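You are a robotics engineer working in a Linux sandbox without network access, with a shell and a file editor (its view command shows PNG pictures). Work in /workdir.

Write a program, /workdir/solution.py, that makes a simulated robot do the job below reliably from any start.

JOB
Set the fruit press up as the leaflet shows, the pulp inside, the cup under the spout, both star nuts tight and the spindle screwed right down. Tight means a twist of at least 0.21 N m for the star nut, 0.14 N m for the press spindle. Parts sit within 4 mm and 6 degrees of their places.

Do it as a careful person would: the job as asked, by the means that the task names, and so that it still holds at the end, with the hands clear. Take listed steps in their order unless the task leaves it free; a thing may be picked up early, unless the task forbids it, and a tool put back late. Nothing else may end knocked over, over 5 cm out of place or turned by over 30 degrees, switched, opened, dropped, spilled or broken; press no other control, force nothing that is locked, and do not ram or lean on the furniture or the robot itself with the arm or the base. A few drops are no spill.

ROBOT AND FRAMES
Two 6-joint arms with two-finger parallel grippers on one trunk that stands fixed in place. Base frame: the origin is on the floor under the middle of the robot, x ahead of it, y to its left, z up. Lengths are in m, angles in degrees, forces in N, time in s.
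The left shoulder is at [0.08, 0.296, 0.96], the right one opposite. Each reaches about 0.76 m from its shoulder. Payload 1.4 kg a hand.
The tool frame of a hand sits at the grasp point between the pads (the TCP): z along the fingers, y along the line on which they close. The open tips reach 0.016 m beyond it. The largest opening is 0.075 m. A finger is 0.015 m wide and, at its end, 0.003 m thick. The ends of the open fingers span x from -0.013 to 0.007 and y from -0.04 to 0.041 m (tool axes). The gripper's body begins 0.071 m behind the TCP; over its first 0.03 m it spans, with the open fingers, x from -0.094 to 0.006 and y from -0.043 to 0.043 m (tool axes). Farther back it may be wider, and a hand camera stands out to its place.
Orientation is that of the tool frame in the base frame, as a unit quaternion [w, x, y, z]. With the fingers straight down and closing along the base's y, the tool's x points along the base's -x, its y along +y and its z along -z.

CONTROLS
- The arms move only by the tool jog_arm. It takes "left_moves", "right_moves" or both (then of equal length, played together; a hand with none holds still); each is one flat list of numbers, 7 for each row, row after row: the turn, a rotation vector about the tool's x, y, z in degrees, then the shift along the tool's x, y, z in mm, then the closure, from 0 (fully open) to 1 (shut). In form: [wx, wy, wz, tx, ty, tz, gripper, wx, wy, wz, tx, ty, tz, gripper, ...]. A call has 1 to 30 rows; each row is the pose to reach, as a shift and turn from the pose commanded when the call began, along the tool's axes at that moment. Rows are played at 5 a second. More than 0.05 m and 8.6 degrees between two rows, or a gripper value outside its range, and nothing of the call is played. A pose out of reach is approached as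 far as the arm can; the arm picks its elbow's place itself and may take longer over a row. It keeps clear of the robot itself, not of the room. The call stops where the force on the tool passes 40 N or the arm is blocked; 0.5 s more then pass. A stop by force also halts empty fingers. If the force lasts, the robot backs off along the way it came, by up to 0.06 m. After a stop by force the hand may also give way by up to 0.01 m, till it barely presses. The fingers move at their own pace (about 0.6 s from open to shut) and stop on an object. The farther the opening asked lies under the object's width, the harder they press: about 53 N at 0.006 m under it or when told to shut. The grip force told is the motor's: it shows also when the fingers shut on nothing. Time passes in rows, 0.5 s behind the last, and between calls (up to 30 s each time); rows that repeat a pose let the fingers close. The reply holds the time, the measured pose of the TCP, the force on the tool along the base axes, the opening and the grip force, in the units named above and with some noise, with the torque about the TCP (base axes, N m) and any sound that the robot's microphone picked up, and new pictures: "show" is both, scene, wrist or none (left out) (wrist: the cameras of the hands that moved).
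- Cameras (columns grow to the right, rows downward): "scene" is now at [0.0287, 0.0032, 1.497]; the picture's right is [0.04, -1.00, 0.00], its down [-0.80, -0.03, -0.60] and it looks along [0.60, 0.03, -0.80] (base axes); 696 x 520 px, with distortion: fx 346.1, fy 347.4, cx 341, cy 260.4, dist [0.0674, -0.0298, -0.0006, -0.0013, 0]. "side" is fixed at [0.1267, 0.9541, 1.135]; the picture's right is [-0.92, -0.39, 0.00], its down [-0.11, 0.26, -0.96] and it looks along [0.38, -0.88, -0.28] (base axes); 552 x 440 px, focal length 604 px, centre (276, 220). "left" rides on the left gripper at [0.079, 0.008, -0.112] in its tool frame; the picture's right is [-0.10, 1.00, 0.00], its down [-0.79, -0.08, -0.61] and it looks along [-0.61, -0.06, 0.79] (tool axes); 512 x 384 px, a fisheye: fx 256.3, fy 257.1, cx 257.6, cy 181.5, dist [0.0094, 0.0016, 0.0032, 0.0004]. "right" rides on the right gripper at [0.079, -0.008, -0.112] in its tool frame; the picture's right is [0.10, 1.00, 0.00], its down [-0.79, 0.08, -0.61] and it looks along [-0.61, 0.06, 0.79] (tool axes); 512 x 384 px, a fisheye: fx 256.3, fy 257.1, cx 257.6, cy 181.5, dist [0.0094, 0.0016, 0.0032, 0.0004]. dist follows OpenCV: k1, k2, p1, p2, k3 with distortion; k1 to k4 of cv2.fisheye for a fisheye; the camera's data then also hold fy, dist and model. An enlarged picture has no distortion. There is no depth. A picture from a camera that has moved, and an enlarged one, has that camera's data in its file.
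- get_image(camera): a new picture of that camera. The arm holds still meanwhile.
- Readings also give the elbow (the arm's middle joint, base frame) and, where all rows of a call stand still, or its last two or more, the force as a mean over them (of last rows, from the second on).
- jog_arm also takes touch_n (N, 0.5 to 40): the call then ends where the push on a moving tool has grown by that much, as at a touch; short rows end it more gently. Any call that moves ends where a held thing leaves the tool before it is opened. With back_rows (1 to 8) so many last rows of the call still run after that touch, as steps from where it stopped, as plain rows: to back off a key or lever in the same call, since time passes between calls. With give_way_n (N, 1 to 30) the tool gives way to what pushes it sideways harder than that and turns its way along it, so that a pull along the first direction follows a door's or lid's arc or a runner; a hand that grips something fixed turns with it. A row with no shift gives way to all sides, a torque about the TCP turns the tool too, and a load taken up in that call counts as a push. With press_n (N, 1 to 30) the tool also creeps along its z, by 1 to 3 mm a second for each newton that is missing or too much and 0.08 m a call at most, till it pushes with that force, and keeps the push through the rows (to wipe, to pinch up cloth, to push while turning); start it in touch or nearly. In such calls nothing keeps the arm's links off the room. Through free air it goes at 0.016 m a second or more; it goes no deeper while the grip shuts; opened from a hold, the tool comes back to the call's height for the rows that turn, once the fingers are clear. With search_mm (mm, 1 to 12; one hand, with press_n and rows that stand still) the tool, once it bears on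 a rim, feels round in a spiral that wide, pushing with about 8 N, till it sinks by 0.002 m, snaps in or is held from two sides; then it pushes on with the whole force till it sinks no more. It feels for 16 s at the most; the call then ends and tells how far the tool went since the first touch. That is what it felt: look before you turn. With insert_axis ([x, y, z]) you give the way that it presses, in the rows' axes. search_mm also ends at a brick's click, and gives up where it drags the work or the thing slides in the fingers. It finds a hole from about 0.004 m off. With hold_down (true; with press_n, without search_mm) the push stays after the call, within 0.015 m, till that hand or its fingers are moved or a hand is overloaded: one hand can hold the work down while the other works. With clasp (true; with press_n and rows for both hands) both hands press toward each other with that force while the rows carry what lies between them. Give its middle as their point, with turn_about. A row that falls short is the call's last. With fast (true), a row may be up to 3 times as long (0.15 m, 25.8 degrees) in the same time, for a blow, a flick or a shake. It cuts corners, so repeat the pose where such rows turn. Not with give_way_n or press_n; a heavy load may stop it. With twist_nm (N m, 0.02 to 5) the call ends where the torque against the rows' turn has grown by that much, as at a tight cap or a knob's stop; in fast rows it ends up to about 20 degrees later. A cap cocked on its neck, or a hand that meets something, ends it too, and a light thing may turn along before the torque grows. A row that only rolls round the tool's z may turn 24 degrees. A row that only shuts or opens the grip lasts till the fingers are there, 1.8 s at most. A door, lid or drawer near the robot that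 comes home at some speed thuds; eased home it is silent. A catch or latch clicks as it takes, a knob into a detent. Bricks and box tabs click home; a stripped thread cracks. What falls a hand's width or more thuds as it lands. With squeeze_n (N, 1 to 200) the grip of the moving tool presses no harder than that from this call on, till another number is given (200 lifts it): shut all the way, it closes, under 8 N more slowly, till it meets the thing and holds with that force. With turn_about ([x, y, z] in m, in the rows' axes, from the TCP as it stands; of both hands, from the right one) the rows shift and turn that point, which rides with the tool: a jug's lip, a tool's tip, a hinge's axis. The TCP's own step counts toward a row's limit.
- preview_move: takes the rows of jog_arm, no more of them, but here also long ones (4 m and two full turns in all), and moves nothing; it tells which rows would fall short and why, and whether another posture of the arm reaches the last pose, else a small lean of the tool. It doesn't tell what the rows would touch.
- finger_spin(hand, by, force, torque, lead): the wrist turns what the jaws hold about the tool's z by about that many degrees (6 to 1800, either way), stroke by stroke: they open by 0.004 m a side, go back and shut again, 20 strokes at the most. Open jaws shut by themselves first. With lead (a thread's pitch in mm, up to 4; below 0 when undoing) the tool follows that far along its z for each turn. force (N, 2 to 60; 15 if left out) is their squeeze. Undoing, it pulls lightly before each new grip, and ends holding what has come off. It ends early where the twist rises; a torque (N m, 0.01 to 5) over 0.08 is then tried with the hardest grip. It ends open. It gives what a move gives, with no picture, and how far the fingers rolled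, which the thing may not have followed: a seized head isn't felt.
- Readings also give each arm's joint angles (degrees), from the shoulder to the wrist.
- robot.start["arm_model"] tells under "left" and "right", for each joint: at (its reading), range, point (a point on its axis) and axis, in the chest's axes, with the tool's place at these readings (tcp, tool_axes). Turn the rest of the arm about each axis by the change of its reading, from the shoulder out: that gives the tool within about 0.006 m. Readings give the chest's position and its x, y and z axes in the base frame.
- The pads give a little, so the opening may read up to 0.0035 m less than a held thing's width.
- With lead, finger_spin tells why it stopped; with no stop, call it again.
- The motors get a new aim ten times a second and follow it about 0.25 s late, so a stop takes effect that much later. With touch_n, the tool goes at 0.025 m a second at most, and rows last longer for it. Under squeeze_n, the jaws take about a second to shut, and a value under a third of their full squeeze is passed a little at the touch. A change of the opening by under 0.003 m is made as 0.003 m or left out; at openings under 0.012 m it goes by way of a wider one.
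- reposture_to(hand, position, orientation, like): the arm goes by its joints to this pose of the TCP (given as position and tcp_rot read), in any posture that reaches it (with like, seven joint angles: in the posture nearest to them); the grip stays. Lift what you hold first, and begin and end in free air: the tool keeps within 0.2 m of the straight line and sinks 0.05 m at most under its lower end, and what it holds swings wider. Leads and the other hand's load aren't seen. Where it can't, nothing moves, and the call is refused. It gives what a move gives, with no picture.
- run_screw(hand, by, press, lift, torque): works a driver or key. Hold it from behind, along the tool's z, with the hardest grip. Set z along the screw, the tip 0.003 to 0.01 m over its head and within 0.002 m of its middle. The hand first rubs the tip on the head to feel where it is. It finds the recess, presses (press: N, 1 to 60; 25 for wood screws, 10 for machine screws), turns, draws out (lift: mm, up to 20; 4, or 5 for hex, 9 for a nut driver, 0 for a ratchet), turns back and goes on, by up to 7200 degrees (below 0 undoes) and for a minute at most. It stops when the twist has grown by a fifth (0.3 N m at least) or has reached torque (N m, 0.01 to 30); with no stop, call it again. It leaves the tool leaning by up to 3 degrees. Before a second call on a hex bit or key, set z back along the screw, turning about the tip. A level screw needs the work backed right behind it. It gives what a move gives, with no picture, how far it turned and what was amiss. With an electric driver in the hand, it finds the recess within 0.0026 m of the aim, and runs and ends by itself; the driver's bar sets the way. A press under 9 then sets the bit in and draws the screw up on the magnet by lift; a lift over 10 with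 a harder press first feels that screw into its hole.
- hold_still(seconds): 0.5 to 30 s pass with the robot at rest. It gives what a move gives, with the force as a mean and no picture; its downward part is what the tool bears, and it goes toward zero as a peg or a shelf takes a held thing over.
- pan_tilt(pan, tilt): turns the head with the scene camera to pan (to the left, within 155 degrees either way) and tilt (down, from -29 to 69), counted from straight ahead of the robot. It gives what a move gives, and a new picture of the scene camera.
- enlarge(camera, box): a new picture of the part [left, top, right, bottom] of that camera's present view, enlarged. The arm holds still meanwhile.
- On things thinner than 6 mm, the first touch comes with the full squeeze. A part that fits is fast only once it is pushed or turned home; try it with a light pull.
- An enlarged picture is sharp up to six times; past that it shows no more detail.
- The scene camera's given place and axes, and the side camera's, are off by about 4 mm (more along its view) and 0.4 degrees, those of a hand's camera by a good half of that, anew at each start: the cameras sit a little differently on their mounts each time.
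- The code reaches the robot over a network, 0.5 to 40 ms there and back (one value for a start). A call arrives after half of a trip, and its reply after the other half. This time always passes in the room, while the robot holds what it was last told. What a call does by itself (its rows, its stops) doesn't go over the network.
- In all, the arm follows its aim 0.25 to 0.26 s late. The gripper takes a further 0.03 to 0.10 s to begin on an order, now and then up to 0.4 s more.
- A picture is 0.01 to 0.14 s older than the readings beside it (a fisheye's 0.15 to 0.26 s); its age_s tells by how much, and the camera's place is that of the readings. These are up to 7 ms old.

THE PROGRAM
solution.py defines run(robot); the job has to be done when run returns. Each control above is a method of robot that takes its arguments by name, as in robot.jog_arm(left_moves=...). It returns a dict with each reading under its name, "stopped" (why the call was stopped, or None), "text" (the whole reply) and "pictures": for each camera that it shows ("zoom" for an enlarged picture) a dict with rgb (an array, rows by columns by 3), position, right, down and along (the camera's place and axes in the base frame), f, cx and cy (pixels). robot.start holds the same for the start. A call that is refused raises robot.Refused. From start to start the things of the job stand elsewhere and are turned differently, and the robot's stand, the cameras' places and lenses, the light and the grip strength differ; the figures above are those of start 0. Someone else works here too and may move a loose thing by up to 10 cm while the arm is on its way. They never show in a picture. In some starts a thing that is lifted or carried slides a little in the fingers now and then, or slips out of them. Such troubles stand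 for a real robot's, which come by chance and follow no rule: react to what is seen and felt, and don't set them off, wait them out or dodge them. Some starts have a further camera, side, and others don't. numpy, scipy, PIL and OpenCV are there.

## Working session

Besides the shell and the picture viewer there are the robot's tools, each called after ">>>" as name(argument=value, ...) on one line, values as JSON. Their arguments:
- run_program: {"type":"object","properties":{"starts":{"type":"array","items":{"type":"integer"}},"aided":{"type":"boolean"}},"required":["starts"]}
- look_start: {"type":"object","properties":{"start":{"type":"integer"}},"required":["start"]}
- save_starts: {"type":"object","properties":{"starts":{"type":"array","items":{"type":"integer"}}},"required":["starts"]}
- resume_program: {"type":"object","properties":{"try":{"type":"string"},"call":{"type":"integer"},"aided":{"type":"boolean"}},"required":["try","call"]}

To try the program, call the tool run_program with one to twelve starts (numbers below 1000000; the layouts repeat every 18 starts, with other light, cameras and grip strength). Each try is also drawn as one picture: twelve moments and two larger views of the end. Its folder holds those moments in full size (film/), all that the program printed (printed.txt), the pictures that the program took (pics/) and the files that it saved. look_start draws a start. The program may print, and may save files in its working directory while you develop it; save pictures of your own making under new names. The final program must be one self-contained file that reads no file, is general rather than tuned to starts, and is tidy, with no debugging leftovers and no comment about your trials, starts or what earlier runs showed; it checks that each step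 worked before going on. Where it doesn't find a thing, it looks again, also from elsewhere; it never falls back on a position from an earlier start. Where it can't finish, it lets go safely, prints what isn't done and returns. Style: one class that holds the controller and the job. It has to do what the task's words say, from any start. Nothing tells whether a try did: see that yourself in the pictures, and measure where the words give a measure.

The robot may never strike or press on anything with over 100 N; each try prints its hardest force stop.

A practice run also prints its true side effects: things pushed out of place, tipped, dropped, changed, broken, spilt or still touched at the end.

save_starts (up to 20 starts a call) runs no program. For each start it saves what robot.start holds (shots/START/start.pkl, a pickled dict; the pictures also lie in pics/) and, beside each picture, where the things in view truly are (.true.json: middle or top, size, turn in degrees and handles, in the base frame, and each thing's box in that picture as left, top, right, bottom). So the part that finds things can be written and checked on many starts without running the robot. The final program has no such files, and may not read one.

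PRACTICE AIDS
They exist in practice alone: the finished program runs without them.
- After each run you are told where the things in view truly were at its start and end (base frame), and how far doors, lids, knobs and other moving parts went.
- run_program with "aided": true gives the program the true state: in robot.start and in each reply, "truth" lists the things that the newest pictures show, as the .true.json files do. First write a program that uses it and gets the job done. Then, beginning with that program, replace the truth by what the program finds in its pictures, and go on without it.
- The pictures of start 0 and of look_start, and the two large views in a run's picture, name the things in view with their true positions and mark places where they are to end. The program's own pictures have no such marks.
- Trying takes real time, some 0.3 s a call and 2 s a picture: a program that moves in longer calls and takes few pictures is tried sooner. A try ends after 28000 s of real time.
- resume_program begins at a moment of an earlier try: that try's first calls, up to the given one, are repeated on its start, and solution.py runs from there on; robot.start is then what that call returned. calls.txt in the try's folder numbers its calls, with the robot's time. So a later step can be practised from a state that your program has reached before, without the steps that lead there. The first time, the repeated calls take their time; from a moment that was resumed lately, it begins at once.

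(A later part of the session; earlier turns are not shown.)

>>> run_program(starts=[19,20,21,22,23,24,25,26,27,28,29,30])

```text
start 19: the program ran to its end; ended at 1607 s after 782 calls; force stops 0; side effects: none; picture: runs/023_start19/film.png
truly, at the start (base frame, m): press base middle [0.461, -0.003, 0.838], turned 179.0 degrees; oak stave middle [0.31, 0.294, 0.791], turned -76.0 degrees; oak stave middle [0.319, 0.259, 0.791], turned -76.0 degrees; oak stave middle [0.328, 0.224, 0.791], turned -76.0 degrees; oak stave middle [0.337, 0.189, 0.791], turned -76.0 degrees; oak stave middle [0.346, 0.154, 0.791], turned -76.0 degrees; oak stave middle [0.361, 0.307, 0.791], turned -76.0 degrees; oak stave middle [0.369, 0.272, 0.791], turned -76.0 degrees; oak stave middle [0.378, 0.237, 0.791], turned -76.0 degrees; oak stave middle [0.387, 0.202, 0.791], turned -76.0 degrees; oak stave middle [0.396, 0.167, 0.791], turned -76.0 degrees; strainer dish middle [0.356, -0.338, 0.749], turned -86.0 degrees; apple pulp parcel middle [0.504, 0.179, 0.767], turned -25.0 degrees; top hoop middle [0.568, -0.262, 0.748], turned -142.0 degrees; pressing plate middle [0.354, -0.217, 0.757], turned -85.0 degrees; cross beam middle [0.246, -0.162, 0.752], turned 90.0 degrees
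truly, at the end (base frame, m): press base middle [0.461, -0.003, 0.838], turned 178.0 degrees; oak stave middle [0.418, -0.061, 0.837], turned -55.0 degrees; oak stave middle [0.474, -0.081, 0.837], turned -163.0 degrees; oak stave middle [0.5, -0.063, 0.837], turned -127.0 degrees; oak stave middle [0.41, -0.031, 0.837], turned -92.0 degrees; oak stave middle [0.511, -0.034, 0.837], turned -93.0 degrees; oak stave middle [0.42, -0.002, 0.837], turned 52.0 degrees; oak stave middle [0.502, -0.004, 0.837], turned -55.0 degrees; oak stave middle [0.443, -0.08, 0.837], turned -19.0 degrees; oak stave middle [0.477, 0.015, 0.837], turned -19.0 degrees; oak stave middle [0.446, 0.016, 0.837], turned 17.0 degrees; strainer dish middle [0.46, -0.033, 0.801], turned -57.0 degrees; apple pulp parcel middle [0.46, -0.032, 0.823], turned -12.0 degrees; top hoop middle [0.461, -0.034, 0.878], turned -84.0 degrees; pressing plate middle [0.459, -0.034, 0.867], turned -115.0 degrees; cross beam middle [0.46, -0.033, 0.92], turned -2.0 degrees
Trying again: the stave1 is not seen in its place.
Trying again: the hoop slipped out of the fingers.
The press is set up.

start 20: the program ran to its end; ended at 1607 s after 750 calls; force stops 0; side effects: none; picture: runs/023_start20/film.png
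truly, at the start (base frame, m): press base middle [0.475, -0.05, 0.838], turned -90.0 degrees; oak stave middle [0.335, 0.259, 0.791], turned -91.0 degrees; oak stave middle [0.334, 0.223, 0.791], turned -91.0 degrees; oak stave middle [0.334, 0.187, 0.791], turned -91.0 degrees; oak stave middle [0.333, 0.151, 0.791], turned -91.0 degrees; oak stave middle [0.333, 0.115, 0.791], turned -91.0 degrees; oak stave middle [0.387, 0.258, 0.791], turned -91.0 degrees; oak stave middle [0.386, 0.222, 0.791], turned -91.0 degrees; oak stave middle [0.386, 0.186, 0.791], turned -91.0 degrees; oak stave middle [0.385, 0.15, 0.791], turned -91.0 degrees; oak stave middle [0.385, 0.114, 0.791], turned -91.0 degrees; strainer dish middle [0.738, -0.411, 0.749], turned 106.0 degrees; apple pulp parcel middle [0.473, 0.36, 0.767], turned 60.0 degrees; top hoop middle [0.606, -0.261, 0.748], turned -89.0 degrees; pressing plate middle [0.456, -0.251, 0.757], turned -69.0 degrees; cross beam middle [0.354, -0.285, 0.752], turned -89.0 degrees
truly, at the end (base frame, m): press base middle [0.473, -0.049, 0.838], turned -89.0 degrees; oak stave middle [0.473, -0.008, 0.837], turned -143.0 degrees; oak stave middle [0.474, -0.09, 0.837], turned -35.0 degrees; oak stave middle [0.532, -0.007, 0.837], turned -35.0 degrees; oak stave middle [0.503, 0.002, 0.837], turned 180.0 degrees; oak stave middle [0.534, -0.089, 0.837], turned -144.0 degrees; oak stave middle [0.455, -0.034, 0.837], turned -107.0 degrees; oak stave middle [0.455, -0.064, 0.837], turned -71.0 degrees; oak stave middle [0.504, -0.099, 0.837], turned -179.0 degrees; oak stave middle [0.551, -0.031, 0.837], turned -71.0 degrees; oak stave middle [0.551, -0.063, 0.837], turned -107.0 degrees; strainer dish middle [0.504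, -0.048, 0.801], turned 153.0 degrees; apple pulp parcel middle [0.503, -0.044, 0.823], turned 72.0 degrees; top hoop middle [0.503, -0.048, 0.878], turned -59.0 degrees; pressing plate middle [0.503, -0.05, 0.867], turned -39.0 degrees; cross beam middle [0.502, -0.048, 0.92], turned -89.0 degrees
Trying again: the parcel is not where it was.
The press is set up.

start 21: the program ran to its end; ended at 1650 s after 816 calls; force stops 1, the hardest at 40 N; side effects: none; picture: runs/023_start21/film.png
truly, at the start (base frame, m): press base middle [0.434, -0.06, 0.838], turned -89.0 degrees; oak stave middle [0.378, 0.284, 0.791], turned -94.0 degrees; oak stave middle [0.376, 0.248, 0.791], turned -94.0 degrees; oak stave middle [0.374, 0.212, 0.791], turned -94.0 degrees; oak stave middle [0.371, 0.176, 0.791], turned -94.0 degrees; oak stave middle [0.369, 0.141, 0.791], turned -94.0 degrees; oak stave middle [0.43, 0.281, 0.791], turned -94.0 degrees; oak stave middle [0.428, 0.245, 0.791], turned -94.0 degrees; oak stave middle [0.425, 0.209, 0.791], turned -94.0 degrees; oak stave middle [0.423, 0.173, 0.791], turned -94.0 degrees; oak stave middle [0.421, 0.137, 0.791], turned -94.0 degrees; strainer dish middle [0.387, -0.375, 0.749], turned -80.0 degrees; apple pulp parcel middle [0.509, 0.153, 0.767], turned -86.0 degrees; top hoop middle [0.557, -0.263, 0.748], turned -93.0 degrees; pressing plate middle [0.389, -0.265, 0.757], turned -91.0 degrees; cross beam middle [0.287, -0.329, 0.752], turned -80.0 degrees
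truly, at the end (base frame, m): press base middle [0.434, -0.06, 0.838], turned -89.0 degrees; oak stave middle [0.465, -0.109, 0.837], turned -179.0 degrees; oak stave middle [0.463, -0.009, 0.837], turned -179.0 degrees; oak stave middle [0.493, -0.018, 0.837], turned -35.0 degrees; oak stave middle [0.494, -0.099, 0.837], turned -143.0 degrees; oak stave middle [0.512, -0.043, 0.837], turned -71.0 degrees; oak stave middle [0.433, -0.019, 0.837], turned 37.0 degrees; oak stave middle [0.415, -0.044, 0.837], turned -107.0 degrees; oak stave middle [0.416, -0.076, 0.837], turned -71.0 degrees; oak stave middle [0.435, -0.1, 0.837], turned -34.0 degrees; oak stave middle [0.512, -0.074, 0.837], turned -107.0 degrees; strainer dish middle [0.464, -0.06, 0.801], turned -39.0 degrees; apple pulp parcel middle [0.464, -0.059, 0.823], turned -179.0 degrees; top hoop middle [0.464, -0.06, 0.878], turned -90.0 degrees; pressing plate middle [0.462, -0.059, 0.867], turned -59.0 degrees; cross beam middle [0.464, -0.06, 0.92], turned -89.0 degrees
Trying again: the hoop is not between the fingers.
Trying again: the hoop is not between the fingers.
The press is set up.

start 22: the program ran to its end; ended at 1540 s after 723 calls; force stops 0; side effects: none; picture: runs/023_start22/film.png
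truly, at the start (base frame, m): press base middle [0.378, 0.113, 0.838], turned -91.0 degrees; oak stave middle [0.314, 0.413, 0.791], turned -97.0 degrees; oak stave middle [0.309, 0.377, 0.791], turned -97.0 degrees; oak stave middle [0.305, 0.341, 0.791], turned -97.0 degrees; oak stave middle [0.301, 0.306, 0.791], turned -97.0 degrees; oak stave middle [0.296, 0.27, 0.791], turned -97.0 degrees; oak stave middle [0.365, 0.407, 0.791], turned -97.0 degrees; oak stave middle [0.361, 0.371, 0.791], turned -97.0 degrees; oak stave middle [0.357, 0.335, 0.791], turned -97.0 degrees; oak stave middle [0.352, 0.299, 0.791], turned -97.0 degrees; oak stave middle [0.348, 0.264, 0.791], turned -97.0 degrees; strainer dish middle [0.33, -0.325, 0.749], turned -179.0 degrees; apple pulp parcel middle [0.552, 0.139, 0.767], turned -56.0 degrees; top hoop middle [0.522, -0.141, 0.748], turned -75.0 degrees; pressing plate middle [0.35, -0.091, 0.757], turned -106.0 degrees; cross beam middle [0.235, -0.15, 0.752], turned -91.0 degrees
truly, at the end (base frame, m): press base middle [0.378, 0.113, 0.838], turned -91.0 degrees; oak stave middle [0.455, 0.096, 0.837], turned -109.0 degrees; oak stave middle [0.456, 0.127, 0.837], turned 107.0 degrees; oak stave middle [0.436, 0.071, 0.837], turned -145.0 degrees; oak stave middle [0.406, 0.062, 0.837], turned 178.0 degrees; oak stave middle [0.408, 0.163, 0.837], turned 179.0 degrees; oak stave middle [0.359, 0.098, 0.837], turned 107.0 degrees; oak stave middle [0.379, 0.154, 0.837], turned -145.0 degrees; oak stave middle [0.377, 0.073, 0.837], turned 143.0 degrees; oak stave middle [0.438, 0.153, 0.837], turned 143.0 degrees; oak stave middle [0.36, 0.129, 0.837], turned 72.0 degrees; strainer dish middle [0.407, 0.112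, 0.801], turned -77.0 degrees; apple pulp parcel middle [0.408, 0.115, 0.823], turned -177.0 degrees; top hoop middle [0.408, 0.113, 0.878], turned -48.0 degrees; pressing plate middle [0.406, 0.114, 0.867], turned -47.0 degrees; cross beam middle [0.408, 0.113, 0.92], turned -91.0 degrees
Trying again: the stave0 does not go in.
The press is set up.

start 23: the program ran to its end; ended at 2011 s after 1081 calls; force stops 0; side effects: none; picture: runs/023_start23/film.png
truly, at the start (base frame, m): press base middle [0.418, -0.101, 0.838], turned -90.0 degrees; oak stave middle [0.331, 0.21, 0.791], turned -89.0 degrees; oak stave middle [0.332, 0.174, 0.791], turned -89.0 degrees; oak stave middle [0.333, 0.138, 0.791], turned -89.0 degrees; oak stave middle [0.333, 0.102, 0.791], turned -89.0 degrees; oak stave middle [0.334, 0.066, 0.791], turned -89.0 degrees; oak stave middle [0.383, 0.211, 0.791], turned -89.0 degrees; oak stave middle [0.384, 0.175, 0.791], turned -89.0 degrees; oak stave middle [0.385, 0.139, 0.791], turned -89.0 degrees; oak stave middle [0.385, 0.103, 0.791], turned -89.0 degrees; oak stave middle [0.386, 0.067, 0.791], turned -89.0 degrees; strainer dish middle [0.416, -0.397, 0.749], turned 171.0 degrees; apple pulp parcel middle [0.536, 0.064, 0.767], turned 50.0 degrees; top hoop middle [0.554, -0.293, 0.748], turned -93.0 degrees; pressing plate middle [0.415, -0.277, 0.757], turned -100.0 degrees; cross beam middle [0.273, -0.313, 0.752], turned -88.0 degrees
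truly, at the end (base frame, m): press base middle [0.419, -0.101, 0.838], turned -90.0 degrees; oak stave middle [0.497, -0.086, 0.837], turned -73.0 degrees; oak stave middle [0.478, -0.06, 0.837], turned -36.0 degrees; oak stave middle [0.448, -0.151, 0.837], turned 0.0 degrees; oak stave middle [0.449, -0.051, 0.837], turned 0.0 degrees; oak stave middle [0.497, -0.117, 0.837], turned -108.0 degrees; oak stave middle [0.401, -0.116, 0.837], turned -72.0 degrees; oak stave middle [0.401, -0.085, 0.837], turned -108.0 degrees; oak stave middle [0.419, -0.06, 0.837], turned -145.0 degrees; oak stave middle [0.419, -0.141, 0.837], turned 143.0 degrees; oak stave middle [0.478, -0.142, 0.837], turned -144.0 degrees; strainer dish middle [0.449, -0.101, 0.801], turned -133.0 degrees; apple pulp parcel middle [0.447, -0.101, 0.823], turned 99.0 degrees; top hoop middle [0.45, -0.1, 0.878], turned -96.0 degrees; pressing plate middle [0.449, -0.102, 0.867], turned -85.0 degrees; cross beam middle [0.449, -0.1, 0.92], turned 90.0 degrees
Trying again: the strainer is not where it was.
Trying again: the parcel slipped out of the fingers.
Trying again: the stave9 does not go in.
Trying again: the stave9 cannot be put down as it is held.
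Trying again: the stave7 does not go in.
Trying again: the stave7 does not go in.
Trying again: the hoop is not between the fingers.
Trying again: the spindle does not go in.
Trying again: the spindle does not go in.
Trying again: the spindle is not where it was.
Trying again: the spindle is not where it was.
Trying again: the spindle is not where it was.
Trying again: the spindle is not where it was.
Trying again: the spindle is not where it was.
Stopped: too many attempts have failed. Not done: the spindle, the cup.

start 24: the program ran to its end; ended at 1972 s after 891 calls; force stops 0; side effects: none; picture: runs/023_start24/film.png
truly, at the start (base frame, m): press base middle [0.407, -0.053, 0.838], turned -89.0 degrees; oak stave middle [0.344, 0.295, 0.791], turned -112.0 degrees; oak stave middle [0.331, 0.262, 0.791], turned -112.0 degrees; oak stave middle [0.317, 0.228, 0.791], turned -112.0 degrees; oak stave middle [0.304, 0.195, 0.791], turned -112.0 degrees; oak stave middle [0.291, 0.161, 0.791], turned -112.0 degrees; oak stave middle [0.392, 0.276, 0.791], turned -112.0 degrees; oak stave middle [0.379, 0.242, 0.791], turned -112.0 degrees; oak stave middle [0.366, 0.209, 0.791], turned -112.0 degrees; oak stave middle [0.352, 0.175, 0.791], turned -112.0 degrees; oak stave middle [0.339, 0.142, 0.791], turned -112.0 degrees; strainer dish middle [0.478, -0.457, 0.749], turned 103.0 degrees; apple pulp parcel middle [0.482, 0.151, 0.767], turned 96.0 degrees; top hoop middle [0.536, -0.25, 0.748], turned -90.0 degrees; pressing plate middle [0.409, -0.249, 0.757], turned -86.0 degrees; cross beam middle [0.289, -0.349, 0.752], turned -96.0 degrees
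truly, at the end (base frame, m): press base middle [0.407, -0.053, 0.838], turned -89.0 degrees; oak stave middle [0.484, -0.035, 0.837], turned 109.0 degrees; oak stave middle [0.465, -0.01, 0.837], turned 145.0 degrees; oak stave middle [0.406, -0.012, 0.837], turned -143.0 degrees; oak stave middle [0.436, -0.001, 0.837], turned -179.0 degrees; oak stave middle [0.485, -0.067, 0.837], turned -107.0 degrees; oak stave middle [0.407, -0.094, 0.837], turned 145.0 degrees; oak stave middle [0.389, -0.069, 0.837], turned 108.0 degrees; oak stave middle [0.388, -0.038, 0.837], turned 74.0 degrees; oak stave middle [0.438, -0.103, 0.837], turned -179.0 degrees; oak stave middle [0.467, -0.092, 0.837], turned -143.0 degrees; strainer dish middle [0.437, -0.052, 0.801], turned 143.0 degrees; apple pulp parcel middle [0.437, -0.052, 0.823], turned 55.0 degrees; top hoop middle [0.438, -0.053, 0.878], turned -74.0 degrees; pressing plate middle [0.436, -0.054, 0.867], turned -73.0 degrees; cross beam middle [0.436, -0.052, 0.92], turned 91.0 degrees
Trying again: the parcel is not where it was.
Trying again: the cup is not to be found.
Trying again: the cup is not to be found.
Trying again: the cup is not to be found.
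Trying again: the cup is not to be found.
Trying again: the cup is not to be found.
The press is set up.

start 25: the program ran to its end; ended at 1047 s after 652 calls; force stops 0; side effects: none; picture: runs/023_start25/film.png
truly, at the start (base frame, m): press base middle [0.48, -0.101, 0.838], turned -89.0 degrees; oak stave middle [0.361, 0.206, 0.791], turned -77.0 degrees; oak stave middle [0.369, 0.171, 0.791], turned -77.0 degrees; oak stave middle [0.377, 0.136, 0.791], turned -77.0 degrees; oak stave middle [0.386, 0.101, 0.791], turned -77.0 degrees; oak stave middle [0.394, 0.066, 0.791], turned -77.0 degrees; oak stave middle [0.412, 0.218, 0.791], turned -77.0 degrees; oak stave middle [0.42, 0.183, 0.791], turned -77.0 degrees; oak stave middle [0.428, 0.148, 0.791], turned -77.0 degrees; oak stave middle [0.436, 0.113, 0.791], turned -77.0 degrees; oak stave middle [0.444, 0.078, 0.791], turned -77.0 degrees; strainer dish middle [0.509, -0.432, 0.749], turned -82.0 degrees; apple pulp parcel middle [0.565, 0.283, 0.767], turned 102.0 degrees; top hoop middle [0.593, -0.3, 0.748], turned -84.0 degrees; pressing plate middle [0.441, -0.283, 0.757], turned 84.0 degrees; cross beam middle [0.35, -0.34, 0.752], turned -91.0 degrees
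truly, at the end (base frame, m): press base middle [0.48, -0.101, 0.838], turned -89.0 degrees; oak stave middle [0.509, -0.05, 0.837], turned 2.0 degrees; oak stave middle [0.511, -0.151, 0.837], turned -179.0 degrees; oak stave middle [0.54, -0.14, 0.837], turned -143.0 degrees; oak stave middle [0.539, -0.059, 0.837], turned -33.0 degrees; oak stave middle [0.558, -0.115, 0.837], turned -107.0 degrees; oak stave middle [0.481, -0.142, 0.837], turned -34.0 degrees; oak stave middle [0.462, -0.117, 0.837], turned -70.0 degrees; oak stave middle [0.43, 0.148, 0.791], turned -79.0 degrees; oak stave middle [0.437, 0.113, 0.791], turned -79.0 degrees; oak stave middle [0.558, -0.084, 0.837], turned -71.0 degrees; strainer dish middle [0.51, -0.101, 0.801], turned -50.0 degrees; apple pulp parcel middle [0.51, -0.101, 0.823], turned 102.0 degrees; top hoop middle [0.593, -0.3, 0.748], turned -84.0 degrees; pressing plate middle [0.441, -0.283, 0.757], turned 84.0 degrees; cross beam middle [0.35, -0.34, 0.752], turned -91.0 degrees
Trying again: the stave5 does not go in.
Trying again: the stave6 does not go in.
Trying again: the arm is blocked.
Trying again: the stave7 is not between the fingers.
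Trying again: the stave9 does not go in.
Trying again: the stave3 does not go in.
Trying again: the rack is not where it was.
Trying again: the arm is blocked.
Trying again: the arm is blocked.
Trying again: the arm is blocked.
Trying again: the arm is blocked.
Trying again: the arm is blocked.
Trying again: the arm is blocked.
Trying again: the arm is blocked.
Stopped: too many attempts have failed. Not done: the staves, the hoop, the pressing plate, the cross beam, the first star nut, the second star nut, the spindle, the cup.

start 26: the program ran to its end; ended at 1677 s after 802 calls; force stops 0; side effects: none; picture: runs/023_start26/film.png
truly, at the start (base frame, m): press base middle [0.437, 0.013, 0.838], turned -89.0 degrees; oak stave middle [0.332, 0.353, 0.791], turned -95.0 degrees; oak stave middle [0.329, 0.317, 0.791], turned -95.0 degrees; oak stave middle [0.326, 0.281, 0.791], turned -95.0 degrees; oak stave middle [0.323, 0.245, 0.791], turned -95.0 degrees; oak stave middle [0.32, 0.21, 0.791], turned -95.0 degrees; oak stave middle [0.384, 0.349, 0.791], turned -95.0 degrees; oak stave middle [0.381, 0.313, 0.791], turned -95.0 degrees; oak stave middle [0.378, 0.277, 0.791], turned -95.0 degrees; oak stave middle [0.375, 0.241, 0.791], turned -95.0 degrees; oak stave middle [0.372, 0.205, 0.791], turned -95.0 degrees; strainer dish middle [0.43, -0.37, 0.749], turned 176.0 degrees; apple pulp parcel middle [0.616, 0.097, 0.767], turned -79.0 degrees; top hoop middle [0.554, -0.206, 0.748], turned -86.0 degrees; pressing plate middle [0.409, -0.186, 0.757], turned -98.0 degrees; cross beam middle [0.314, -0.262, 0.752], turned -86.0 degrees
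truly, at the end (base frame, m): press base middle [0.437, 0.012, 0.838], turned -89.0 degrees; oak stave middle [0.514, 0.03, 0.837], turned 109.0 degrees; oak stave middle [0.495, 0.054, 0.837], turned 145.0 degrees; oak stave middle [0.436, 0.053, 0.837], turned -143.0 degrees; oak stave middle [0.468, -0.038, 0.837], turned -179.0 degrees; oak stave middle [0.515, -0.002, 0.837], turned -106.0 degrees; oak stave middle [0.497, -0.027, 0.837], turned -143.0 degrees; oak stave middle [0.438, -0.029, 0.837], turned 145.0 degrees; oak stave middle [0.418, 0.027, 0.837], turned 72.0 degrees; oak stave middle [0.419, -0.004, 0.837], turned -70.0 degrees; oak stave middle [0.466, 0.063, 0.837], turned -179.0 degrees; strainer dish middle [0.467, 0.012, 0.801], turned -153.0 degrees; apple pulp parcel middle [0.466, 0.015, 0.823], turned -48.0 degrees; top hoop middle [0.466, 0.013, 0.878], turned -52.0 degrees; pressing plate middle [0.465, 0.011, 0.867], turned -78.0 degrees; cross beam middle [0.467, 0.013, 0.92], turned -89.0 degrees
Trying again: the spindle is not where it was.
Trying again: the spindle is not where it was.
Trying again: the spindle is not where it was.
Trying again: the spindle is not where it was.
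Trying again: the spindle is not seen in its place.
Trying again: the spindle is not to be found.
Trying again: the spindle is not to be found.
Trying again: the spindle is not to be found.
Stopped: too many attempts have failed. Not done: the spindle, the cup.

start 27: the program ran to its end; ended at 1124 s after 485 calls; force stops 0; side effects: none; picture: runs/023_start27/film.png
truly, at the start (base frame, m): press base middle [0.446, 0.067, 0.838], turned -91.0 degrees; oak stave middle [0.345, 0.407, 0.791], turned -83.0 degrees; oak stave middle [0.349, 0.372, 0.791], turned -83.0 degrees; oak stave middle [0.353, 0.336, 0.791], turned -83.0 degrees; oak stave middle [0.357, 0.3, 0.791], turned -83.0 degrees; oak stave middle [0.361, 0.264, 0.791], turned -83.0 degrees; oak stave middle [0.397, 0.413, 0.791], turned -83.0 degrees; oak stave middle [0.401, 0.378, 0.791], turned -83.0 degrees; oak stave middle [0.405, 0.342, 0.791], turned -83.0 degrees; oak stave middle [0.409, 0.306, 0.791], turned -83.0 degrees; oak stave middle [0.413, 0.27, 0.791], turned -83.0 degrees; strainer dish middle [0.428, -0.34, 0.749], turned 43.0 degrees; apple pulp parcel middle [0.272, 0.304, 0.767], turned 5.0 degrees; top hoop middle [0.589, -0.151, 0.748], turned 163.0 degrees; pressing plate middle [0.425, -0.15, 0.757], turned -104.0 degrees; cross beam middle [0.306, -0.233, 0.752], turned -92.0 degrees
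truly, at the end (base frame, m): press base middle [0.446, 0.067, 0.838], turned -91.0 degrees; oak stave middle [0.525, 0.08, 0.837], turned 107.0 degrees; oak stave middle [0.498, 0.119, 0.846], turned 146.0 degrees; oak stave middle [0.357, 0.337, 0.791], turned -83.0 degrees; oak stave middle [0.475, 0.015, 0.837], turned 179.0 degrees; oak stave middle [0.476, 0.115, 0.837], turned 179.0 degrees; oak stave middle [0.524, 0.049, 0.837], turned -109.0 degrees; oak stave middle [0.405, 0.379, 0.791], turned -83.0 degrees; oak stave middle [0.409, 0.343, 0.791], turned -83.0 degrees; oak stave middle [0.413, 0.307, 0.791], turned -83.0 degrees; oak stave middle [0.505, 0.025, 0.837], turned -145.0 degrees; strainer dish middle [0.476, 0.065, 0.801], turned 115.0 degrees; apple pulp parcel middle [0.475, 0.067, 0.823], turned 32.0 degrees; top hoop middle [0.589, -0.151, 0.748], turned 163.0 degrees; pressing plate middle [0.425, -0.15, 0.757], turned -104.0 degrees; cross beam middle [0.306, -0.233, 0.752], turned -92.0 degrees
Trying again: the parcel is not where it was.
Trying again: the stave8 is not seen in its place.
Trying again: the stave8 is not to be found.
Trying again: the stave8 is not to be found.
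Trying again: the stave8 is not to be found.
Trying again: the stave8 is not to be found.
Trying again: the stave8 is not to be found.
Trying again: the stave8 is not to be found.
Trying again: the stave8 is not to be found.
Stopped: too many attempts have failed. Not done: the staves, the hoop, the pressing plate, the cross beam, the first star nut, the second star nut, the spindle, the cup.

start 28: the program ran to its end; ended at 726 s after 303 calls; force stops 0; side effects: none; picture: runs/023_start28/film.png
truly, at the start (base frame, m): press base middle [0.45, -0.051, 0.838], turned -98.0 degrees; oak stave middle [0.276, 0.262, 0.791], turned -90.0 degrees; oak stave middle [0.276, 0.226, 0.791], turned -90.0 degrees; oak stave middle [0.277, 0.19, 0.791], turned -90.0 degrees; oak stave middle [0.277, 0.154, 0.791], turned -90.0 degrees; oak stave middle [0.277, 0.118, 0.791], turned -90.0 degrees; oak stave middle [0.328, 0.263, 0.791], turned -90.0 degrees; oak stave middle [0.328, 0.227, 0.791], turned -90.0 degrees; oak stave middle [0.329, 0.191, 0.791], turned -90.0 degrees; oak stave middle [0.329, 0.155, 0.791], turned -90.0 degrees; oak stave middle [0.329, 0.119, 0.791], turned -90.0 degrees; strainer dish middle [0.328, -0.385, 0.749], turned -95.0 degrees; apple pulp parcel middle [0.524, 0.145, 0.767], turned -157.0 degrees; top hoop middle [0.493, -0.278, 0.748], turned -101.0 degrees; pressing plate middle [0.328, -0.241, 0.757], turned 88.0 degrees; cross beam middle [0.244, -0.3, 0.752], turned -87.0 degrees
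truly, at the end (base frame, m): press base middle [0.45, -0.052, 0.838], turned -98.0 degrees; oak stave middle [0.276, 0.262, 0.791], turned -90.0 degrees; oak stave middle [0.276, 0.226, 0.791], turned -90.0 degrees; oak stave middle [0.277, 0.19, 0.791], turned -90.0 degrees; oak stave middle [0.277, 0.154, 0.791], turned -90.0 degrees; oak stave middle [0.277, 0.118, 0.791], turned -90.0 degrees; oak stave middle [0.328, 0.263, 0.791], turned -90.0 degrees; oak stave middle [0.328, 0.227, 0.791], turned -90.0 degrees; oak stave middle [0.329, 0.191, 0.791], turned -90.0 degrees; oak stave middle [0.329, 0.155, 0.791], turned -90.0 degrees; oak stave middle [0.329, 0.119, 0.791], turned -90.0 degrees; strainer dish middle [0.48, -0.056, 0.801], turned -51.0 degrees; apple pulp parcel middle [0.524, 0.145, 0.767], turned -157.0 degrees; top hoop middle [0.493, -0.278, 0.748], turned -101.0 degrees; pressing plate middle [0.328, -0.241, 0.757], turned 88.0 degrees; cross beam middle [0.244, -0.3, 0.752], turned -87.0 degrees
Trying again: the strainer is not where it was.
Trying again: the strainer slipped out of the fingers.
Trying again: the strainer is not to be found.
Trying again: the strainer is not to be found.
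Trying again: the strainer is not to be found.
Trying again: the strainer is not to be found.
Trying again: the strainer is not to be found.
Trying again: the strainer is not to be found.
Stopped: too many attempts have failed. Not done: the strainer, the pulp, the staves, the hoop, the pressing plate, the cross beam, the first star nut, the second star nut, the spindle, the cup.

start 29: the program ran to its end; ended at 1770 s after 881 calls; force stops 0; side effects: none; picture: runs/023_start29/film.png
truly, at the start (base frame, m): press base middle [0.429, -0.152, 0.838], turned -90.0 degrees; oak stave middle [0.322, 0.18, 0.791], turned -90.0 degrees; oak stave middle [0.322, 0.144, 0.791], turned -90.0 degrees; oak stave middle [0.321, 0.108, 0.791], turned -90.0 degrees; oak stave middle [0.321, 0.072, 0.791], turned -90.0 degrees; oak stave middle [0.321, 0.036, 0.791], turned -90.0 degrees; oak stave middle [0.374, 0.18, 0.791], turned -90.0 degrees; oak stave middle [0.374, 0.144, 0.791], turned -90.0 degrees; oak stave middle [0.373, 0.108, 0.791], turned -90.0 degrees; oak stave middle [0.373, 0.072, 0.791], turned -90.0 degrees; oak stave middle [0.373, 0.036, 0.791], turned -90.0 degrees; strainer dish middle [0.45, -0.499, 0.749], turned 37.0 degrees; apple pulp parcel middle [0.5, 0.049, 0.767], turned -10.0 degrees; top hoop middle [0.535, -0.35, 0.748], turned -90.0 degrees; pressing plate middle [0.397, -0.339, 0.757], turned -93.0 degrees; cross beam middle [0.294, -0.431, 0.752], turned 104.0 degrees
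truly, at the end (base frame, m): press base middle [0.429, -0.152, 0.838], turned -90.0 degrees; oak stave middle [0.429, -0.112, 0.837], turned -144.0 degrees; oak stave middle [0.459, -0.102, 0.837], turned -180.0 degrees; oak stave middle [0.459, -0.202, 0.837], turned -180.0 degrees; oak stave middle [0.489, -0.111, 0.837], turned 145.0 degrees; oak stave middle [0.507, -0.136, 0.837], turned -72.0 degrees; oak stave middle [0.411, -0.137, 0.837], turned -107.0 degrees; oak stave middle [0.412, -0.168, 0.837], turned 109.0 degrees; oak stave middle [0.43, -0.192, 0.837], turned 144.0 degrees; oak stave middle [0.489, -0.193, 0.837], turned -144.0 degrees; oak stave middle [0.507, -0.167, 0.837], turned -108.0 degrees; strainer dish middle [0.459, -0.152, 0.801], turned 81.0 degrees; apple pulp parcel middle [0.459, -0.152, 0.823], turned -40.0 degrees; top hoop middle [0.461, -0.151, 0.878], turned -72.0 degrees; pressing plate middle [0.458, -0.152, 0.867], turned -93.0 degrees; cross beam middle [0.458, -0.152, 0.92], turned 90.0 degrees
Trying again: the stave1 does not go in.
Trying again: the spindle does not go in.
Trying again: the spindle does not go in.
The press is set up.

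start 30: the program ran to its end; ended at 1505 s after 720 calls; force stops 0; side effects: none; picture: runs/023_start30/film.png
truly, at the start (base frame, m): press base middle [0.428, 0.038, 0.838], turned -89.0 degrees; oak stave middle [0.306, 0.35, 0.791], turned -87.0 degrees; oak stave middle [0.307, 0.314, 0.791], turned -87.0 degrees; oak stave middle [0.309, 0.278, 0.791], turned -87.0 degrees; oak stave middle [0.311, 0.242, 0.791], turned -87.0 degrees; oak stave middle [0.313, 0.206, 0.791], turned -87.0 degrees; oak stave middle [0.358, 0.353, 0.791], turned -87.0 degrees; oak stave middle [0.359, 0.317, 0.791], turned -87.0 degrees; oak stave middle [0.361, 0.281, 0.791], turned -87.0 degrees; oak stave middle [0.363, 0.245, 0.791], turned -87.0 degrees; oak stave middle [0.365, 0.209, 0.791], turned -87.0 degrees; strainer dish middle [0.357, -0.321, 0.749], turned 106.0 degrees; apple pulp parcel middle [0.459, 0.226, 0.767], turned -105.0 degrees; top hoop middle [0.501, -0.153, 0.748], turned -96.0 degrees; pressing plate middle [0.345, -0.155, 0.757], turned -96.0 degrees; cross beam middle [0.23, -0.214, 0.752], turned 87.0 degrees
truly, at the end (base frame, m): press base middle [0.43, 0.038, 0.838], turned -88.0 degrees; oak stave middle [0.488, 0.081, 0.837], turned 147.0 degrees; oak stave middle [0.429, 0.079, 0.837], turned 38.0 degrees; oak stave middle [0.462, -0.011, 0.837], turned -177.0 degrees; oak stave middle [0.458, 0.089, 0.837], turned -178.0 degrees; oak stave middle [0.509, 0.026, 0.837], turned -106.0 degrees; oak stave middle [0.432, -0.003, 0.837], turned 146.0 degrees; oak stave middle [0.411, 0.053, 0.837], turned 73.0 degrees; oak stave middle [0.413, 0.022, 0.837], turned -69.0 degrees; oak stave middle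 [0.507, 0.057, 0.837], turned -70.0 degrees; oak stave middle [0.491, 0.0, 0.837], turned -142.0 degrees; strainer dish middle [0.459, 0.039, 0.801], turned 164.0 degrees; apple pulp parcel middle [0.459, 0.04, 0.823], turned 153.0 degrees; top hoop middle [0.46, 0.04, 0.878], turned -80.0 degrees; pressing plate middle [0.459, 0.038, 0.867], turned -139.0 degrees; cross beam middle [0.46, 0.039, 0.92], turned 92.0 degrees
Trying again: the stave2 does not go in.
Trying again: the spindle is not to be found.
Trying again: the spindle is not to be found.
Trying again: the spindle is not where it was.
Trying again: no grip takes the spindle to its place.
Trying again: no grip takes the spindle to its place.
Trying again: no grip takes the spindle to its place.
Trying again: no grip takes the spindle to its place.
Trying again: no grip takes the spindle to its place.
Stopped: too many attempts have failed. Not done: the spindle, the cup.
```

```bash
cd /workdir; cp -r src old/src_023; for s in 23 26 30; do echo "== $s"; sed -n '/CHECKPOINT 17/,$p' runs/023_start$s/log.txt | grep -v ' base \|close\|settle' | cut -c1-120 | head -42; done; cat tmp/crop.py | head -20
```

```text
== 23
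[864 1660s] CHECKPOINT 17 cpu 136
[872 1674s] inspect spindle 569.5 250.0 True 620.8 206.5 745.1
[872 1674s] FOUND spindle 620.8 206.5 745.1 lean 72
[872 1674s] CHOOSE spindle -> seat left tilt 90 w 13 drop 0 via (0, 0, 62) effort 4.3 at 620.8 206.5
[874 1680s]   measure spindle 0.73 -4.7 -3.1 1.2 0.0 0.0 -0.3
[876 1684s]   glide -0.6 -0.1 -32.6 err 0.8 -0.0 1.2 -0.4 -0.1 0.1 F 0.5 0.6 2.3 
[881 1695s]   measure spindle 0.75 1.1 0.7 -0.8 -0.2 -0.3 0.7
[882 1697s]   glide -1.9 0.8 -16.1 err 0.0 0.8 1.2 0.4 0.0 0.3 F 1.6 -0.1 2.8 
[883 1697s]   measure spindle 0.78 0.1 0.0 -0.1 -0.0 -0.0 0.1
[886 1703s]   glide -0.6 -0.6 -9.4 err 0.8 -2.2 6.2 -0.8 -0.6 -0.2 F -0.5 0.5 3.4 
[887 1703s]   measure spindle 0.76 0.0 -0.1 -0.2 -0.3 -0.2 -0.0
[887 1703s]   seen_inside False
[888 1705s]   glide -0.1 0.9 3.1 err 0.2 2.1 -1.6 0.1 0.1 0.6 F -0.8 0.8 -6.1 
[889 1705s]   measure spindle 0.74 0.3 -0.2 0.0 -0.1 -0.1 0.0
[892 1711s]   glide -0.1 0.2 -7.8 err 0.5 -1.2 6.2 -1.0 -0.3 0.0 F 0.8 0.2 3.8 
[893 1711s]   measure spindle 0.77 -0.1 -0.2 -0.2 -0.3 -0.1 0.0
[893 1711s]   seen_inside False
[895 1716s]   glide 0.5 -2.4 -5.3 err 0.7 -2.0 5.5 -0.9 -0.3 -0.1 F -3.4 7.1 2.7 
[896 1716s]   measure spindle 0.75 0.1 -0.0 -0.2 -0.2 -0.1 0.0
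[896 1716s]   seen_inside False
[897 1718s]   glide -0.3 0.8 3.7 err 0.3 0.9 6.8 -0.2 -0.2 0.3 F 0.6 -0.8 -4.7 
[898 1718s]   measure spindle 0.79 -0.1 -0.6 -0.2 -0.2 -0.0 -0.2
[901 1724s]   glide -0.4 -0.6 -9.6 err 1.5 -0.2 6.1 -0.4 -0.8 0.3 F 0.3 2.2 3.5 
[902 1724s]   measure spindle 0.76 0.1 0.0 -0.0 -0.2 0.0 -0.0
[902 1724s]   seen_inside False
[904 1729s]   glide 0.6 -1.8 -5.0 err 1.1 -2.4 5.9 -0.9 -0.6 -0.2 F -2.8 6.7 3.4 
[905 1729s]   measure spindle 0.76 0.2 0.0 0.2 -0.3 0.1 -0.0
[905 1729s]   seen_inside False
[906 1732s]   glide -0.4 1.0 3.5 err 0.3 -0.1 -0.3 0.2 0.1 0.1 F -0.6 0.6 -6.2 
[907 1732s]   measure spindle 0.78 0.5 0.2 0.2 -0.1 -0.1 0.2
[909 1736s]   glide -0.8 0.4 -9.0 err 1.1 -2.8 6.1 -1.4 -0.8 -0.2 F 0.6 -1.0 3.1 
[910 1736s]   measure spindle 0.77 -0.1 -0.2 -0.0 -0.2 -0.0 0.0
[910 1736s]   seen_inside False
[912 1741s]   glide 1.1 -1.2 -5.3 err 0.4 -1.5 5.0 -0.9 -0.5 -0.1 F -3.2 6.5 3.1 
[913 1741s]   measure spindle 0.77 -0.2 -0.3 -0.2 -0.1 -0.0 0.0
[913 1741s]   seen_inside False
[914 1743s]   glide 0.3 0.2 4.3 err -0.4 0.8 1.5 0.0 0.0 0.1 F 0.9 -1.9 -5.2 
[915 1743s]   measure spindle 0.81 -0.5 -0.4 -0.2 -0.1 0.1 -0.2
[919 1751s]   glide -0.9 -1.1 -9.7 err -0.1 -1.5 5.8 -0.8 -0.7 0.0 F -0.4 -0.3 3.4 
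[920 1751s]   measure spindle 0.72 0.3 0.2 0.2 -0.2 0.2 -0.0
[920 1751s]   seen_inside False
[922 1756s]   glide 2.5 -0.6 -4.7 err -0.4 -1.4 5.6 -0.4 -0.6 -0.2 F -4.0 6.3 2.4 
== 26
[584 1220s] CHECKPOINT 17 cpu 98
[592 1232s] inspect spindle 535.3 359.9 True 606.8 362.4 745.0
[592 1232s] FOUND spindle 606.8 362.4 745.0 lean 73
[592 1232s] CHOOSE spindle -> seat left tilt 24 w 52 drop 0 via (0, 0, 62) effort 3.3 at 606.8 362.4
[594 1236s]   measure spindle 0.41 1.7 -2.4 -0.8 -0.0 -0.0 0.3
PRINT Trying again: the spindle is not where it was. 
[601 1245s]   measure spindle 0.33 0.2 -1.0 -1.2 0.4 -0.8 0.5
[601 1245s]   measure spindle 0.36 -0.3 0.9 2.8 0.4 -2.6 3.6
[601 1245s]   sight scene spindle False
[606 1252s] inspect spindle 535.4 359.9 True 533.0 288.1 745.1
[606 1252s] FOUND spindle 533.0 288.1 745.1 lean 73
[606 1252s] CHOOSE spindle -> seat left tilt 48 w 52 drop 0 via (0, 0, 62) effort 0.9 at 533.0 288.1
[608 1256s]   measure spindle 0.17 -1.7 5.6 0.2 0.0 -0.0 1.0
PRINT Trying again: the spindle is not where it was. 
[615 1265s]   measure spindle 0.24 -0.4 -0.7 -1.8 -0.2 -0.3 0.4
[615 1265s]   measure spindle 0.25 1.6 -2.1 0.6 -1.8 -0.9 1.2
[615 1265s]   sight scene spindle False
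[616 1265s]   measure spindle 0.32 -0.7 -0.2 -1.9 -0.2 -1.1 0.1
[616 1265s]   measure spindle 0.34 -0.3 1.0 2.8 3.0 -2.4 3.0
[616 1265s]   sight scene spindle False
[621 1273s] inspect spindle 535.7 359.9 False 
[623 1276s]   measure spindle 0.29 0.5 -0.9 -0.5 0.0 0.1 -0.2
[623 1276s]   measure spindle 0.32 1.4 -1.9 0.0 -1.1 0.7 -1.0
[623 1276s]   sight left spindle False
[623 1276s]   measure spindle 0.48 -0.5 0.5 -0.6 -0.2 -0.4 -0.1
[623 1276s]   measure spindle 0.50 -0.6 1.3 -0.4 0.0 -0.7 0.9
[623 1276s]   sight left spindle False
[623 1276s] inspect spindle 533.0 288.1 True 551.1 291.2 745.1
[623 1276s] FOUND spindle 551.1 291.2 745.1 lean 73
[623 1276s] CHOOSE spindle -> seat left tilt 42 w 52 drop 0 via (0, 0, 62) effort 0.8 at 551.1 291.2
[625 1284s]   measure spindle 0.20 7.8 8.6 0.1 -0.0 0.0 -1.6
PRINT Trying again: the spindle is not where it was. 
[632 1292s]   measure spindle 0.20 0.9 -0.7 0.7 0.6 0.5 -0.4
[632 1292s]   measure spindle 0.24 1.2 -1.2 2.7 5.4 0.1 1.1
[632 1292s]   sight scene spindle False
[633 1292s]   measure spindle 0.21 -0.7 -0.4 -1.8 -0.6 -0.4 0.5
[633 1292s]   measure spindle 0.22 -0.3 -1.1 -3.7 -1.7 -0.9 1.3
[633 1292s]   sight scene spindle False
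[638 1300s] inspect spindle 535.9 360.2 True 606.9 361.8 745.1
[638 1300s] FOUND spindle 606.9 361.8 745.1 lean 73
[638 1300s] CHOOSE spindle -> seat left tilt 24 w 52 drop 0 via (0, 0, 62) effort 3.2 at 606.9 361.8
[640 1304s]   measure spindle 0.43 3.0 -2.8 -1.8 -0.0 -0.1 0.5
== 30
[624 1316s] CHECKPOINT 17 cpu 109
[632 1327s] inspect spindle 574.2 374.8 False 
[635 1336s] inspect spindle 220.0 0.0 False 
[637 1341s] inspect spindle 220.0 150.0 False 
[641 1352s] inspect spindle 220.0 -150.0 False 
[644 1362s] inspect spindle 220.0 300.0 False 
[647 1368s] inspect spindle 220.0 -300.0 False 
[647 1368s] inspect spindle 605.9 35.4 False 
[650 1377s] inspect spindle 455.9 185.4 False 
[653 1387s] inspect spindle 455.9 -114.6 False 
PRINT Trying again: the spindle is not to be found. 
[664 1403s] inspect spindle 574.2 374.9 False 
[666 1410s] inspect spindle 220.0 0.0 False 
[668 1413s] inspect spindle 220.0 150.0 False 
[671 1421s] inspect spindle 220.0 -150.0 False 
[674 1430s] inspect spindle 220.0 300.0 False 
[677 1438s] inspect spindle 220.0 -300.0 False 
[677 1438s] inspect spindle 605.9 35.5 False 
[680 1445s] inspect spindle 455.9 185.5 False 
[683 1454s] inspect spindle 455.9 -114.5 False 
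PRINT Trying again: the spindle is not to be found. 
[694 1470s] inspect spindle 575.7 372.4 True 520.7 433.2 744.1
[694 1470s] FOUND spindle 520.7 433.2 744.1 lean 72
[694 1470s] CHOOSE spindle -> seat left tilt 90 w 13 drop 0 via (0, 0, 62) effort 4.4 at 520.7 433.2
[696 1476s]   measure spindle 0.26 6.7 -10.6 0.4 0.0 -0.0 -1.1
PRINT Trying again: the spindle is not where it was. 
[703 1485s]   measure spindle 0.16 1.4 -1.4 0.9 0.6 0.7 0.3
[703 1485s]   measure spindle 0.22 3.6 -5.0 -0.1 4.2 3.9 -0.1
[703 1485s]   sight scene spindle False
[708 1491s] inspect spindle 582.5 377.6 True 613.0 307.5 744.0
[708 1491s] FOUND spindle 613.0 307.5 744.0 lean 73
PRINT Trying again: no grip takes the spindle to its place. 
PRINT Trying again: no grip takes the spindle to its place. 
PRINT Trying again: no grip takes the spindle to its place. 
PRINT Trying again: no grip takes the spindle to its place. 
PRINT Trying again: no grip takes the spindle to its place. 
PRINT Stopped: too many attempts have failed. Not done: the spindle, the cup. 
[718 1503s] END cpu 126
import sys,glob,pickle; sys.path.insert(0,'/workdir')
from press import *
# crop.py size ncols marks run:n:tag ...
def get(spec):
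    r,n,tag=spec.split(':'); return pickle.load(open(glob.glob(f'/workdir/runs/*{r}/fit/{int(n):04d}_{tag}*.pkl')[0],'rb'))
def tile(pic,model,T,bl,S,marks=True,text=''):
    U=pixels(pic,apply(T,edges_from(model,apply(inv(T),pic['frame'][:3,3]))[:,:3])); c=(U.min(0)+U.max(0))/2; w=(U.max(0)-U.min(0)).max()*1.35; k=S/w
    im=cv2.warpAffine(pic['rgb'][:,:,::-1],np.array([[k,0,S/2-k*(c[0]-.5)-.5],[0,k,S/2-k*(c[1]-.5)-.5]]),(S,S),flags=cv2.INTER_CUBIC)
    im=(255*(im/255.)**.7).astype(np.uint8)
    if marks:
        for u in (pixels(pic,apply(T,seen_edges(pic,model,T,bl)[:,:3]))-c)*k+S/2-.5: cv2.circle(im,(int(u[0]*8),int(u[1]*8)),7,(0,255,0),-1,cv2.LINE_AA,3)
    cv2.putText(im,text,(3,14),0,.45,(0,0,255),1); return im
def mont(ims,nc):
    S=ims[0].shape[0]; g=np.zeros((S*-(-len(ims)//nc),S*nc,3),np.uint8)
    for k,i in enumerate(ims): g[k//nc*S:k//nc*S+S,k%nc*S:k%nc*S+S]=i
    cv2.imwrite('/workdir/tmp/m.png',g)
if __name__=='__main__':
    S,nc,marks=map(int,sys.argv[1:4]); ims=[]
    for spec in sys.argv[4:]:
        pic,tag,model,prior,T,bl=get(spec); ims.append(tile(pic,model,T,bl,S,marks,spec))
```

```bash
cd /workdir; python tmp/crop.py 300 4 1 023_start23:874:spindle 023_start23:883:spindle 023_start23:887:spindle 023_start23:920:spindle 023_start26:594:spindle 023_start26:608:spindle 023_start26:601:spindle 023_start30:696:spindle; grep -h 'CHOOSE spindle' runs/023_start*/log.txt | cut -c1-110 | awk '{print $7,$8,$9,$10,$11,$18,$19,$20,$21,$22,$23}' | uniq | head -30
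```

```text
left tilt 42 w 52 effort 0.7 at 534.8 338.6 
left tilt 102 w 52 effort 2.1 at 442.6 160.5 
left tilt 90 w 52 effort 2.2 at 621.2 128.2 
left tilt 84 w 52 effort 1.7 at 574.1 201.6 
left tilt 90 w 13 effort 4.3 at 620.8 206.5 
left tilt 90 w 13 effort 5.0 at 517.6 490.1 
left tilt 24 w 52 effort 0.5 at 520.2 496.9 
left tilt 90 w 13 effort 4.2 at 478.1 543.1 
left tilt 24 w 52 effort 0.6 at 520.1 496.3 
left tilt 90 w 13 effort 4.5 at 522.0 490.0 
left tilt 90 w 13 effort 4.3 at 648.7 285.7 
left tilt 24 w 52 effort 3.3 at 606.8 362.4 
left tilt 48 w 52 effort 0.9 at 533.0 288.1 
left tilt 42 w 52 effort 0.8 at 551.1 291.2 
left tilt 24 w 52 effort 3.2 at 606.9 361.8 
left tilt 24 w 52 effort 3.6 at 604.4 382.2 
left tilt 90 w 13 effort 4.2 at 498.3 166.0 
left tilt 90 w 13 effort 4.2 at 443.1 458.4 
left tilt 90 w 13 effort 4.4 at 520.7 433.2 
```

View /workdir/tmp/m.png

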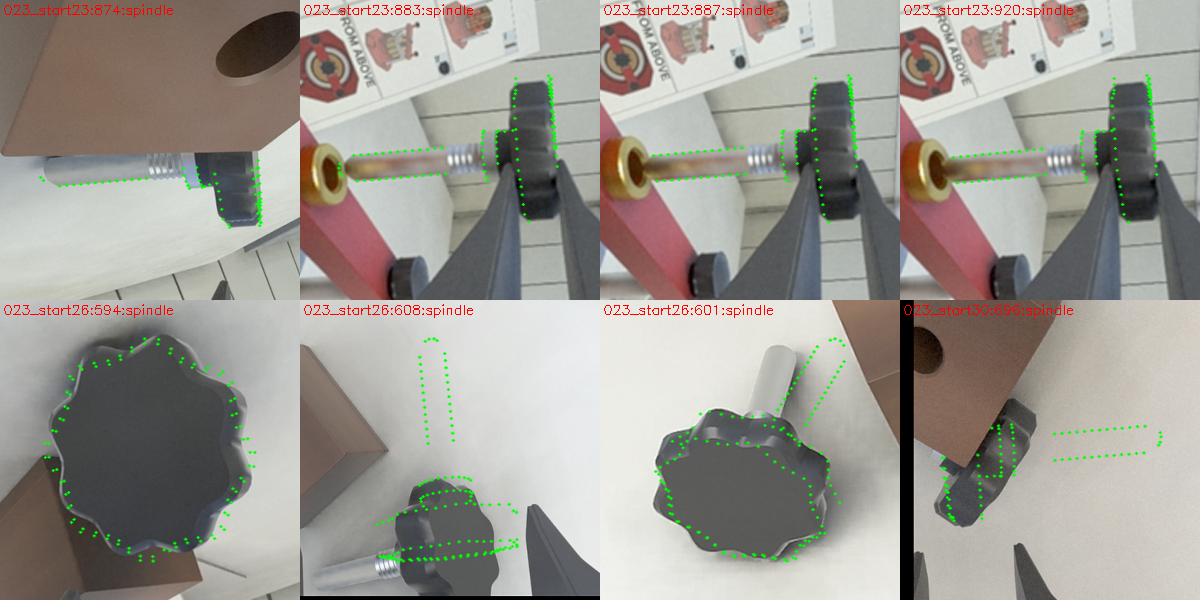

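```bash
cd /workdir; sed -n '/^\[881 /,/^\[893 /p' runs/023_start23/log.txt | cut -c1-130; python - <<'EOF'
import cv2,numpy as np
ims=[cv2.resize(cv2.imread(f'/workdir/runs/023_start23/fit/{n:04d}.jpg'),(600,600)) for n in (883,887)]
cv2.imwrite('/workdir/tmp/m.png',np.hstack(ims))
EOF
```

```text
[881 1695s]   base left True share 0.58 moved -1.1 0.1 -1.3 -0.0 -0.0 0.1 | base -0.0 0.2 -0.4 0.0
[881 1695s]   measure spindle 0.75 1.1 0.7 -0.8 -0.2 -0.3 0.7
[882 1697s]   glide -1.9 0.8 -16.1 err 0.0 0.8 1.2 0.4 0.0 0.3 F 1.6 -0.1 2.8 
[883 1697s]   base left True share 0.55 moved -0.4 -0.2 -0.3 -0.0 0.0 0.0 | base -0.0 0.0 -0.1 0.0
[883 1697s]   measure spindle 0.78 0.1 0.0 -0.1 -0.0 -0.0 0.1
[885 1701s]   settle True 2 0.3 0.8 1.4 0.3 -0.0 0.4 -> 0.2 0.1 0.3 -0.6 0.3 0.5
[886 1703s]   glide -0.6 -0.6 -9.4 err 0.8 -2.2 6.2 -0.8 -0.6 -0.2 F -0.5 0.5 3.4 
[887 1703s]   measure base 0.64 -0.7 -1.4 -1.1 -0.3 0.2 0.0
[887 1703s]   measure spindle 0.76 0.0 -0.1 -0.2 -0.3 -0.2 -0.0
[887 1703s]   seen_inside False
[888 1705s]   glide -0.1 0.9 3.1 err 0.2 2.1 -1.6 0.1 0.1 0.6 F -0.8 0.8 -6.1 
[889 1705s]   base left True share 0.61 moved 0.1 -0.2 0.0 -0.0 0.0 0.0 | base 0.0 -0.0 -0.0 0.0
[889 1705s]   measure spindle 0.74 0.3 -0.2 0.0 -0.1 -0.1 0.0
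[891 1709s]   settle True 2 0.4 2.0 -1.6 -0.0 -0.1 0.6 -> 0.3 0.3 -1.1 0.3 -0.1 0.0
[892 1711s]   glide -0.1 0.2 -7.8 err 0.5 -1.2 6.2 -1.0 -0.3 0.0 F 0.8 0.2 3.8 
[893 1711s]   measure base 0.62 -1.1 -0.2 -0.7 -0.3 0.3 0.0
```

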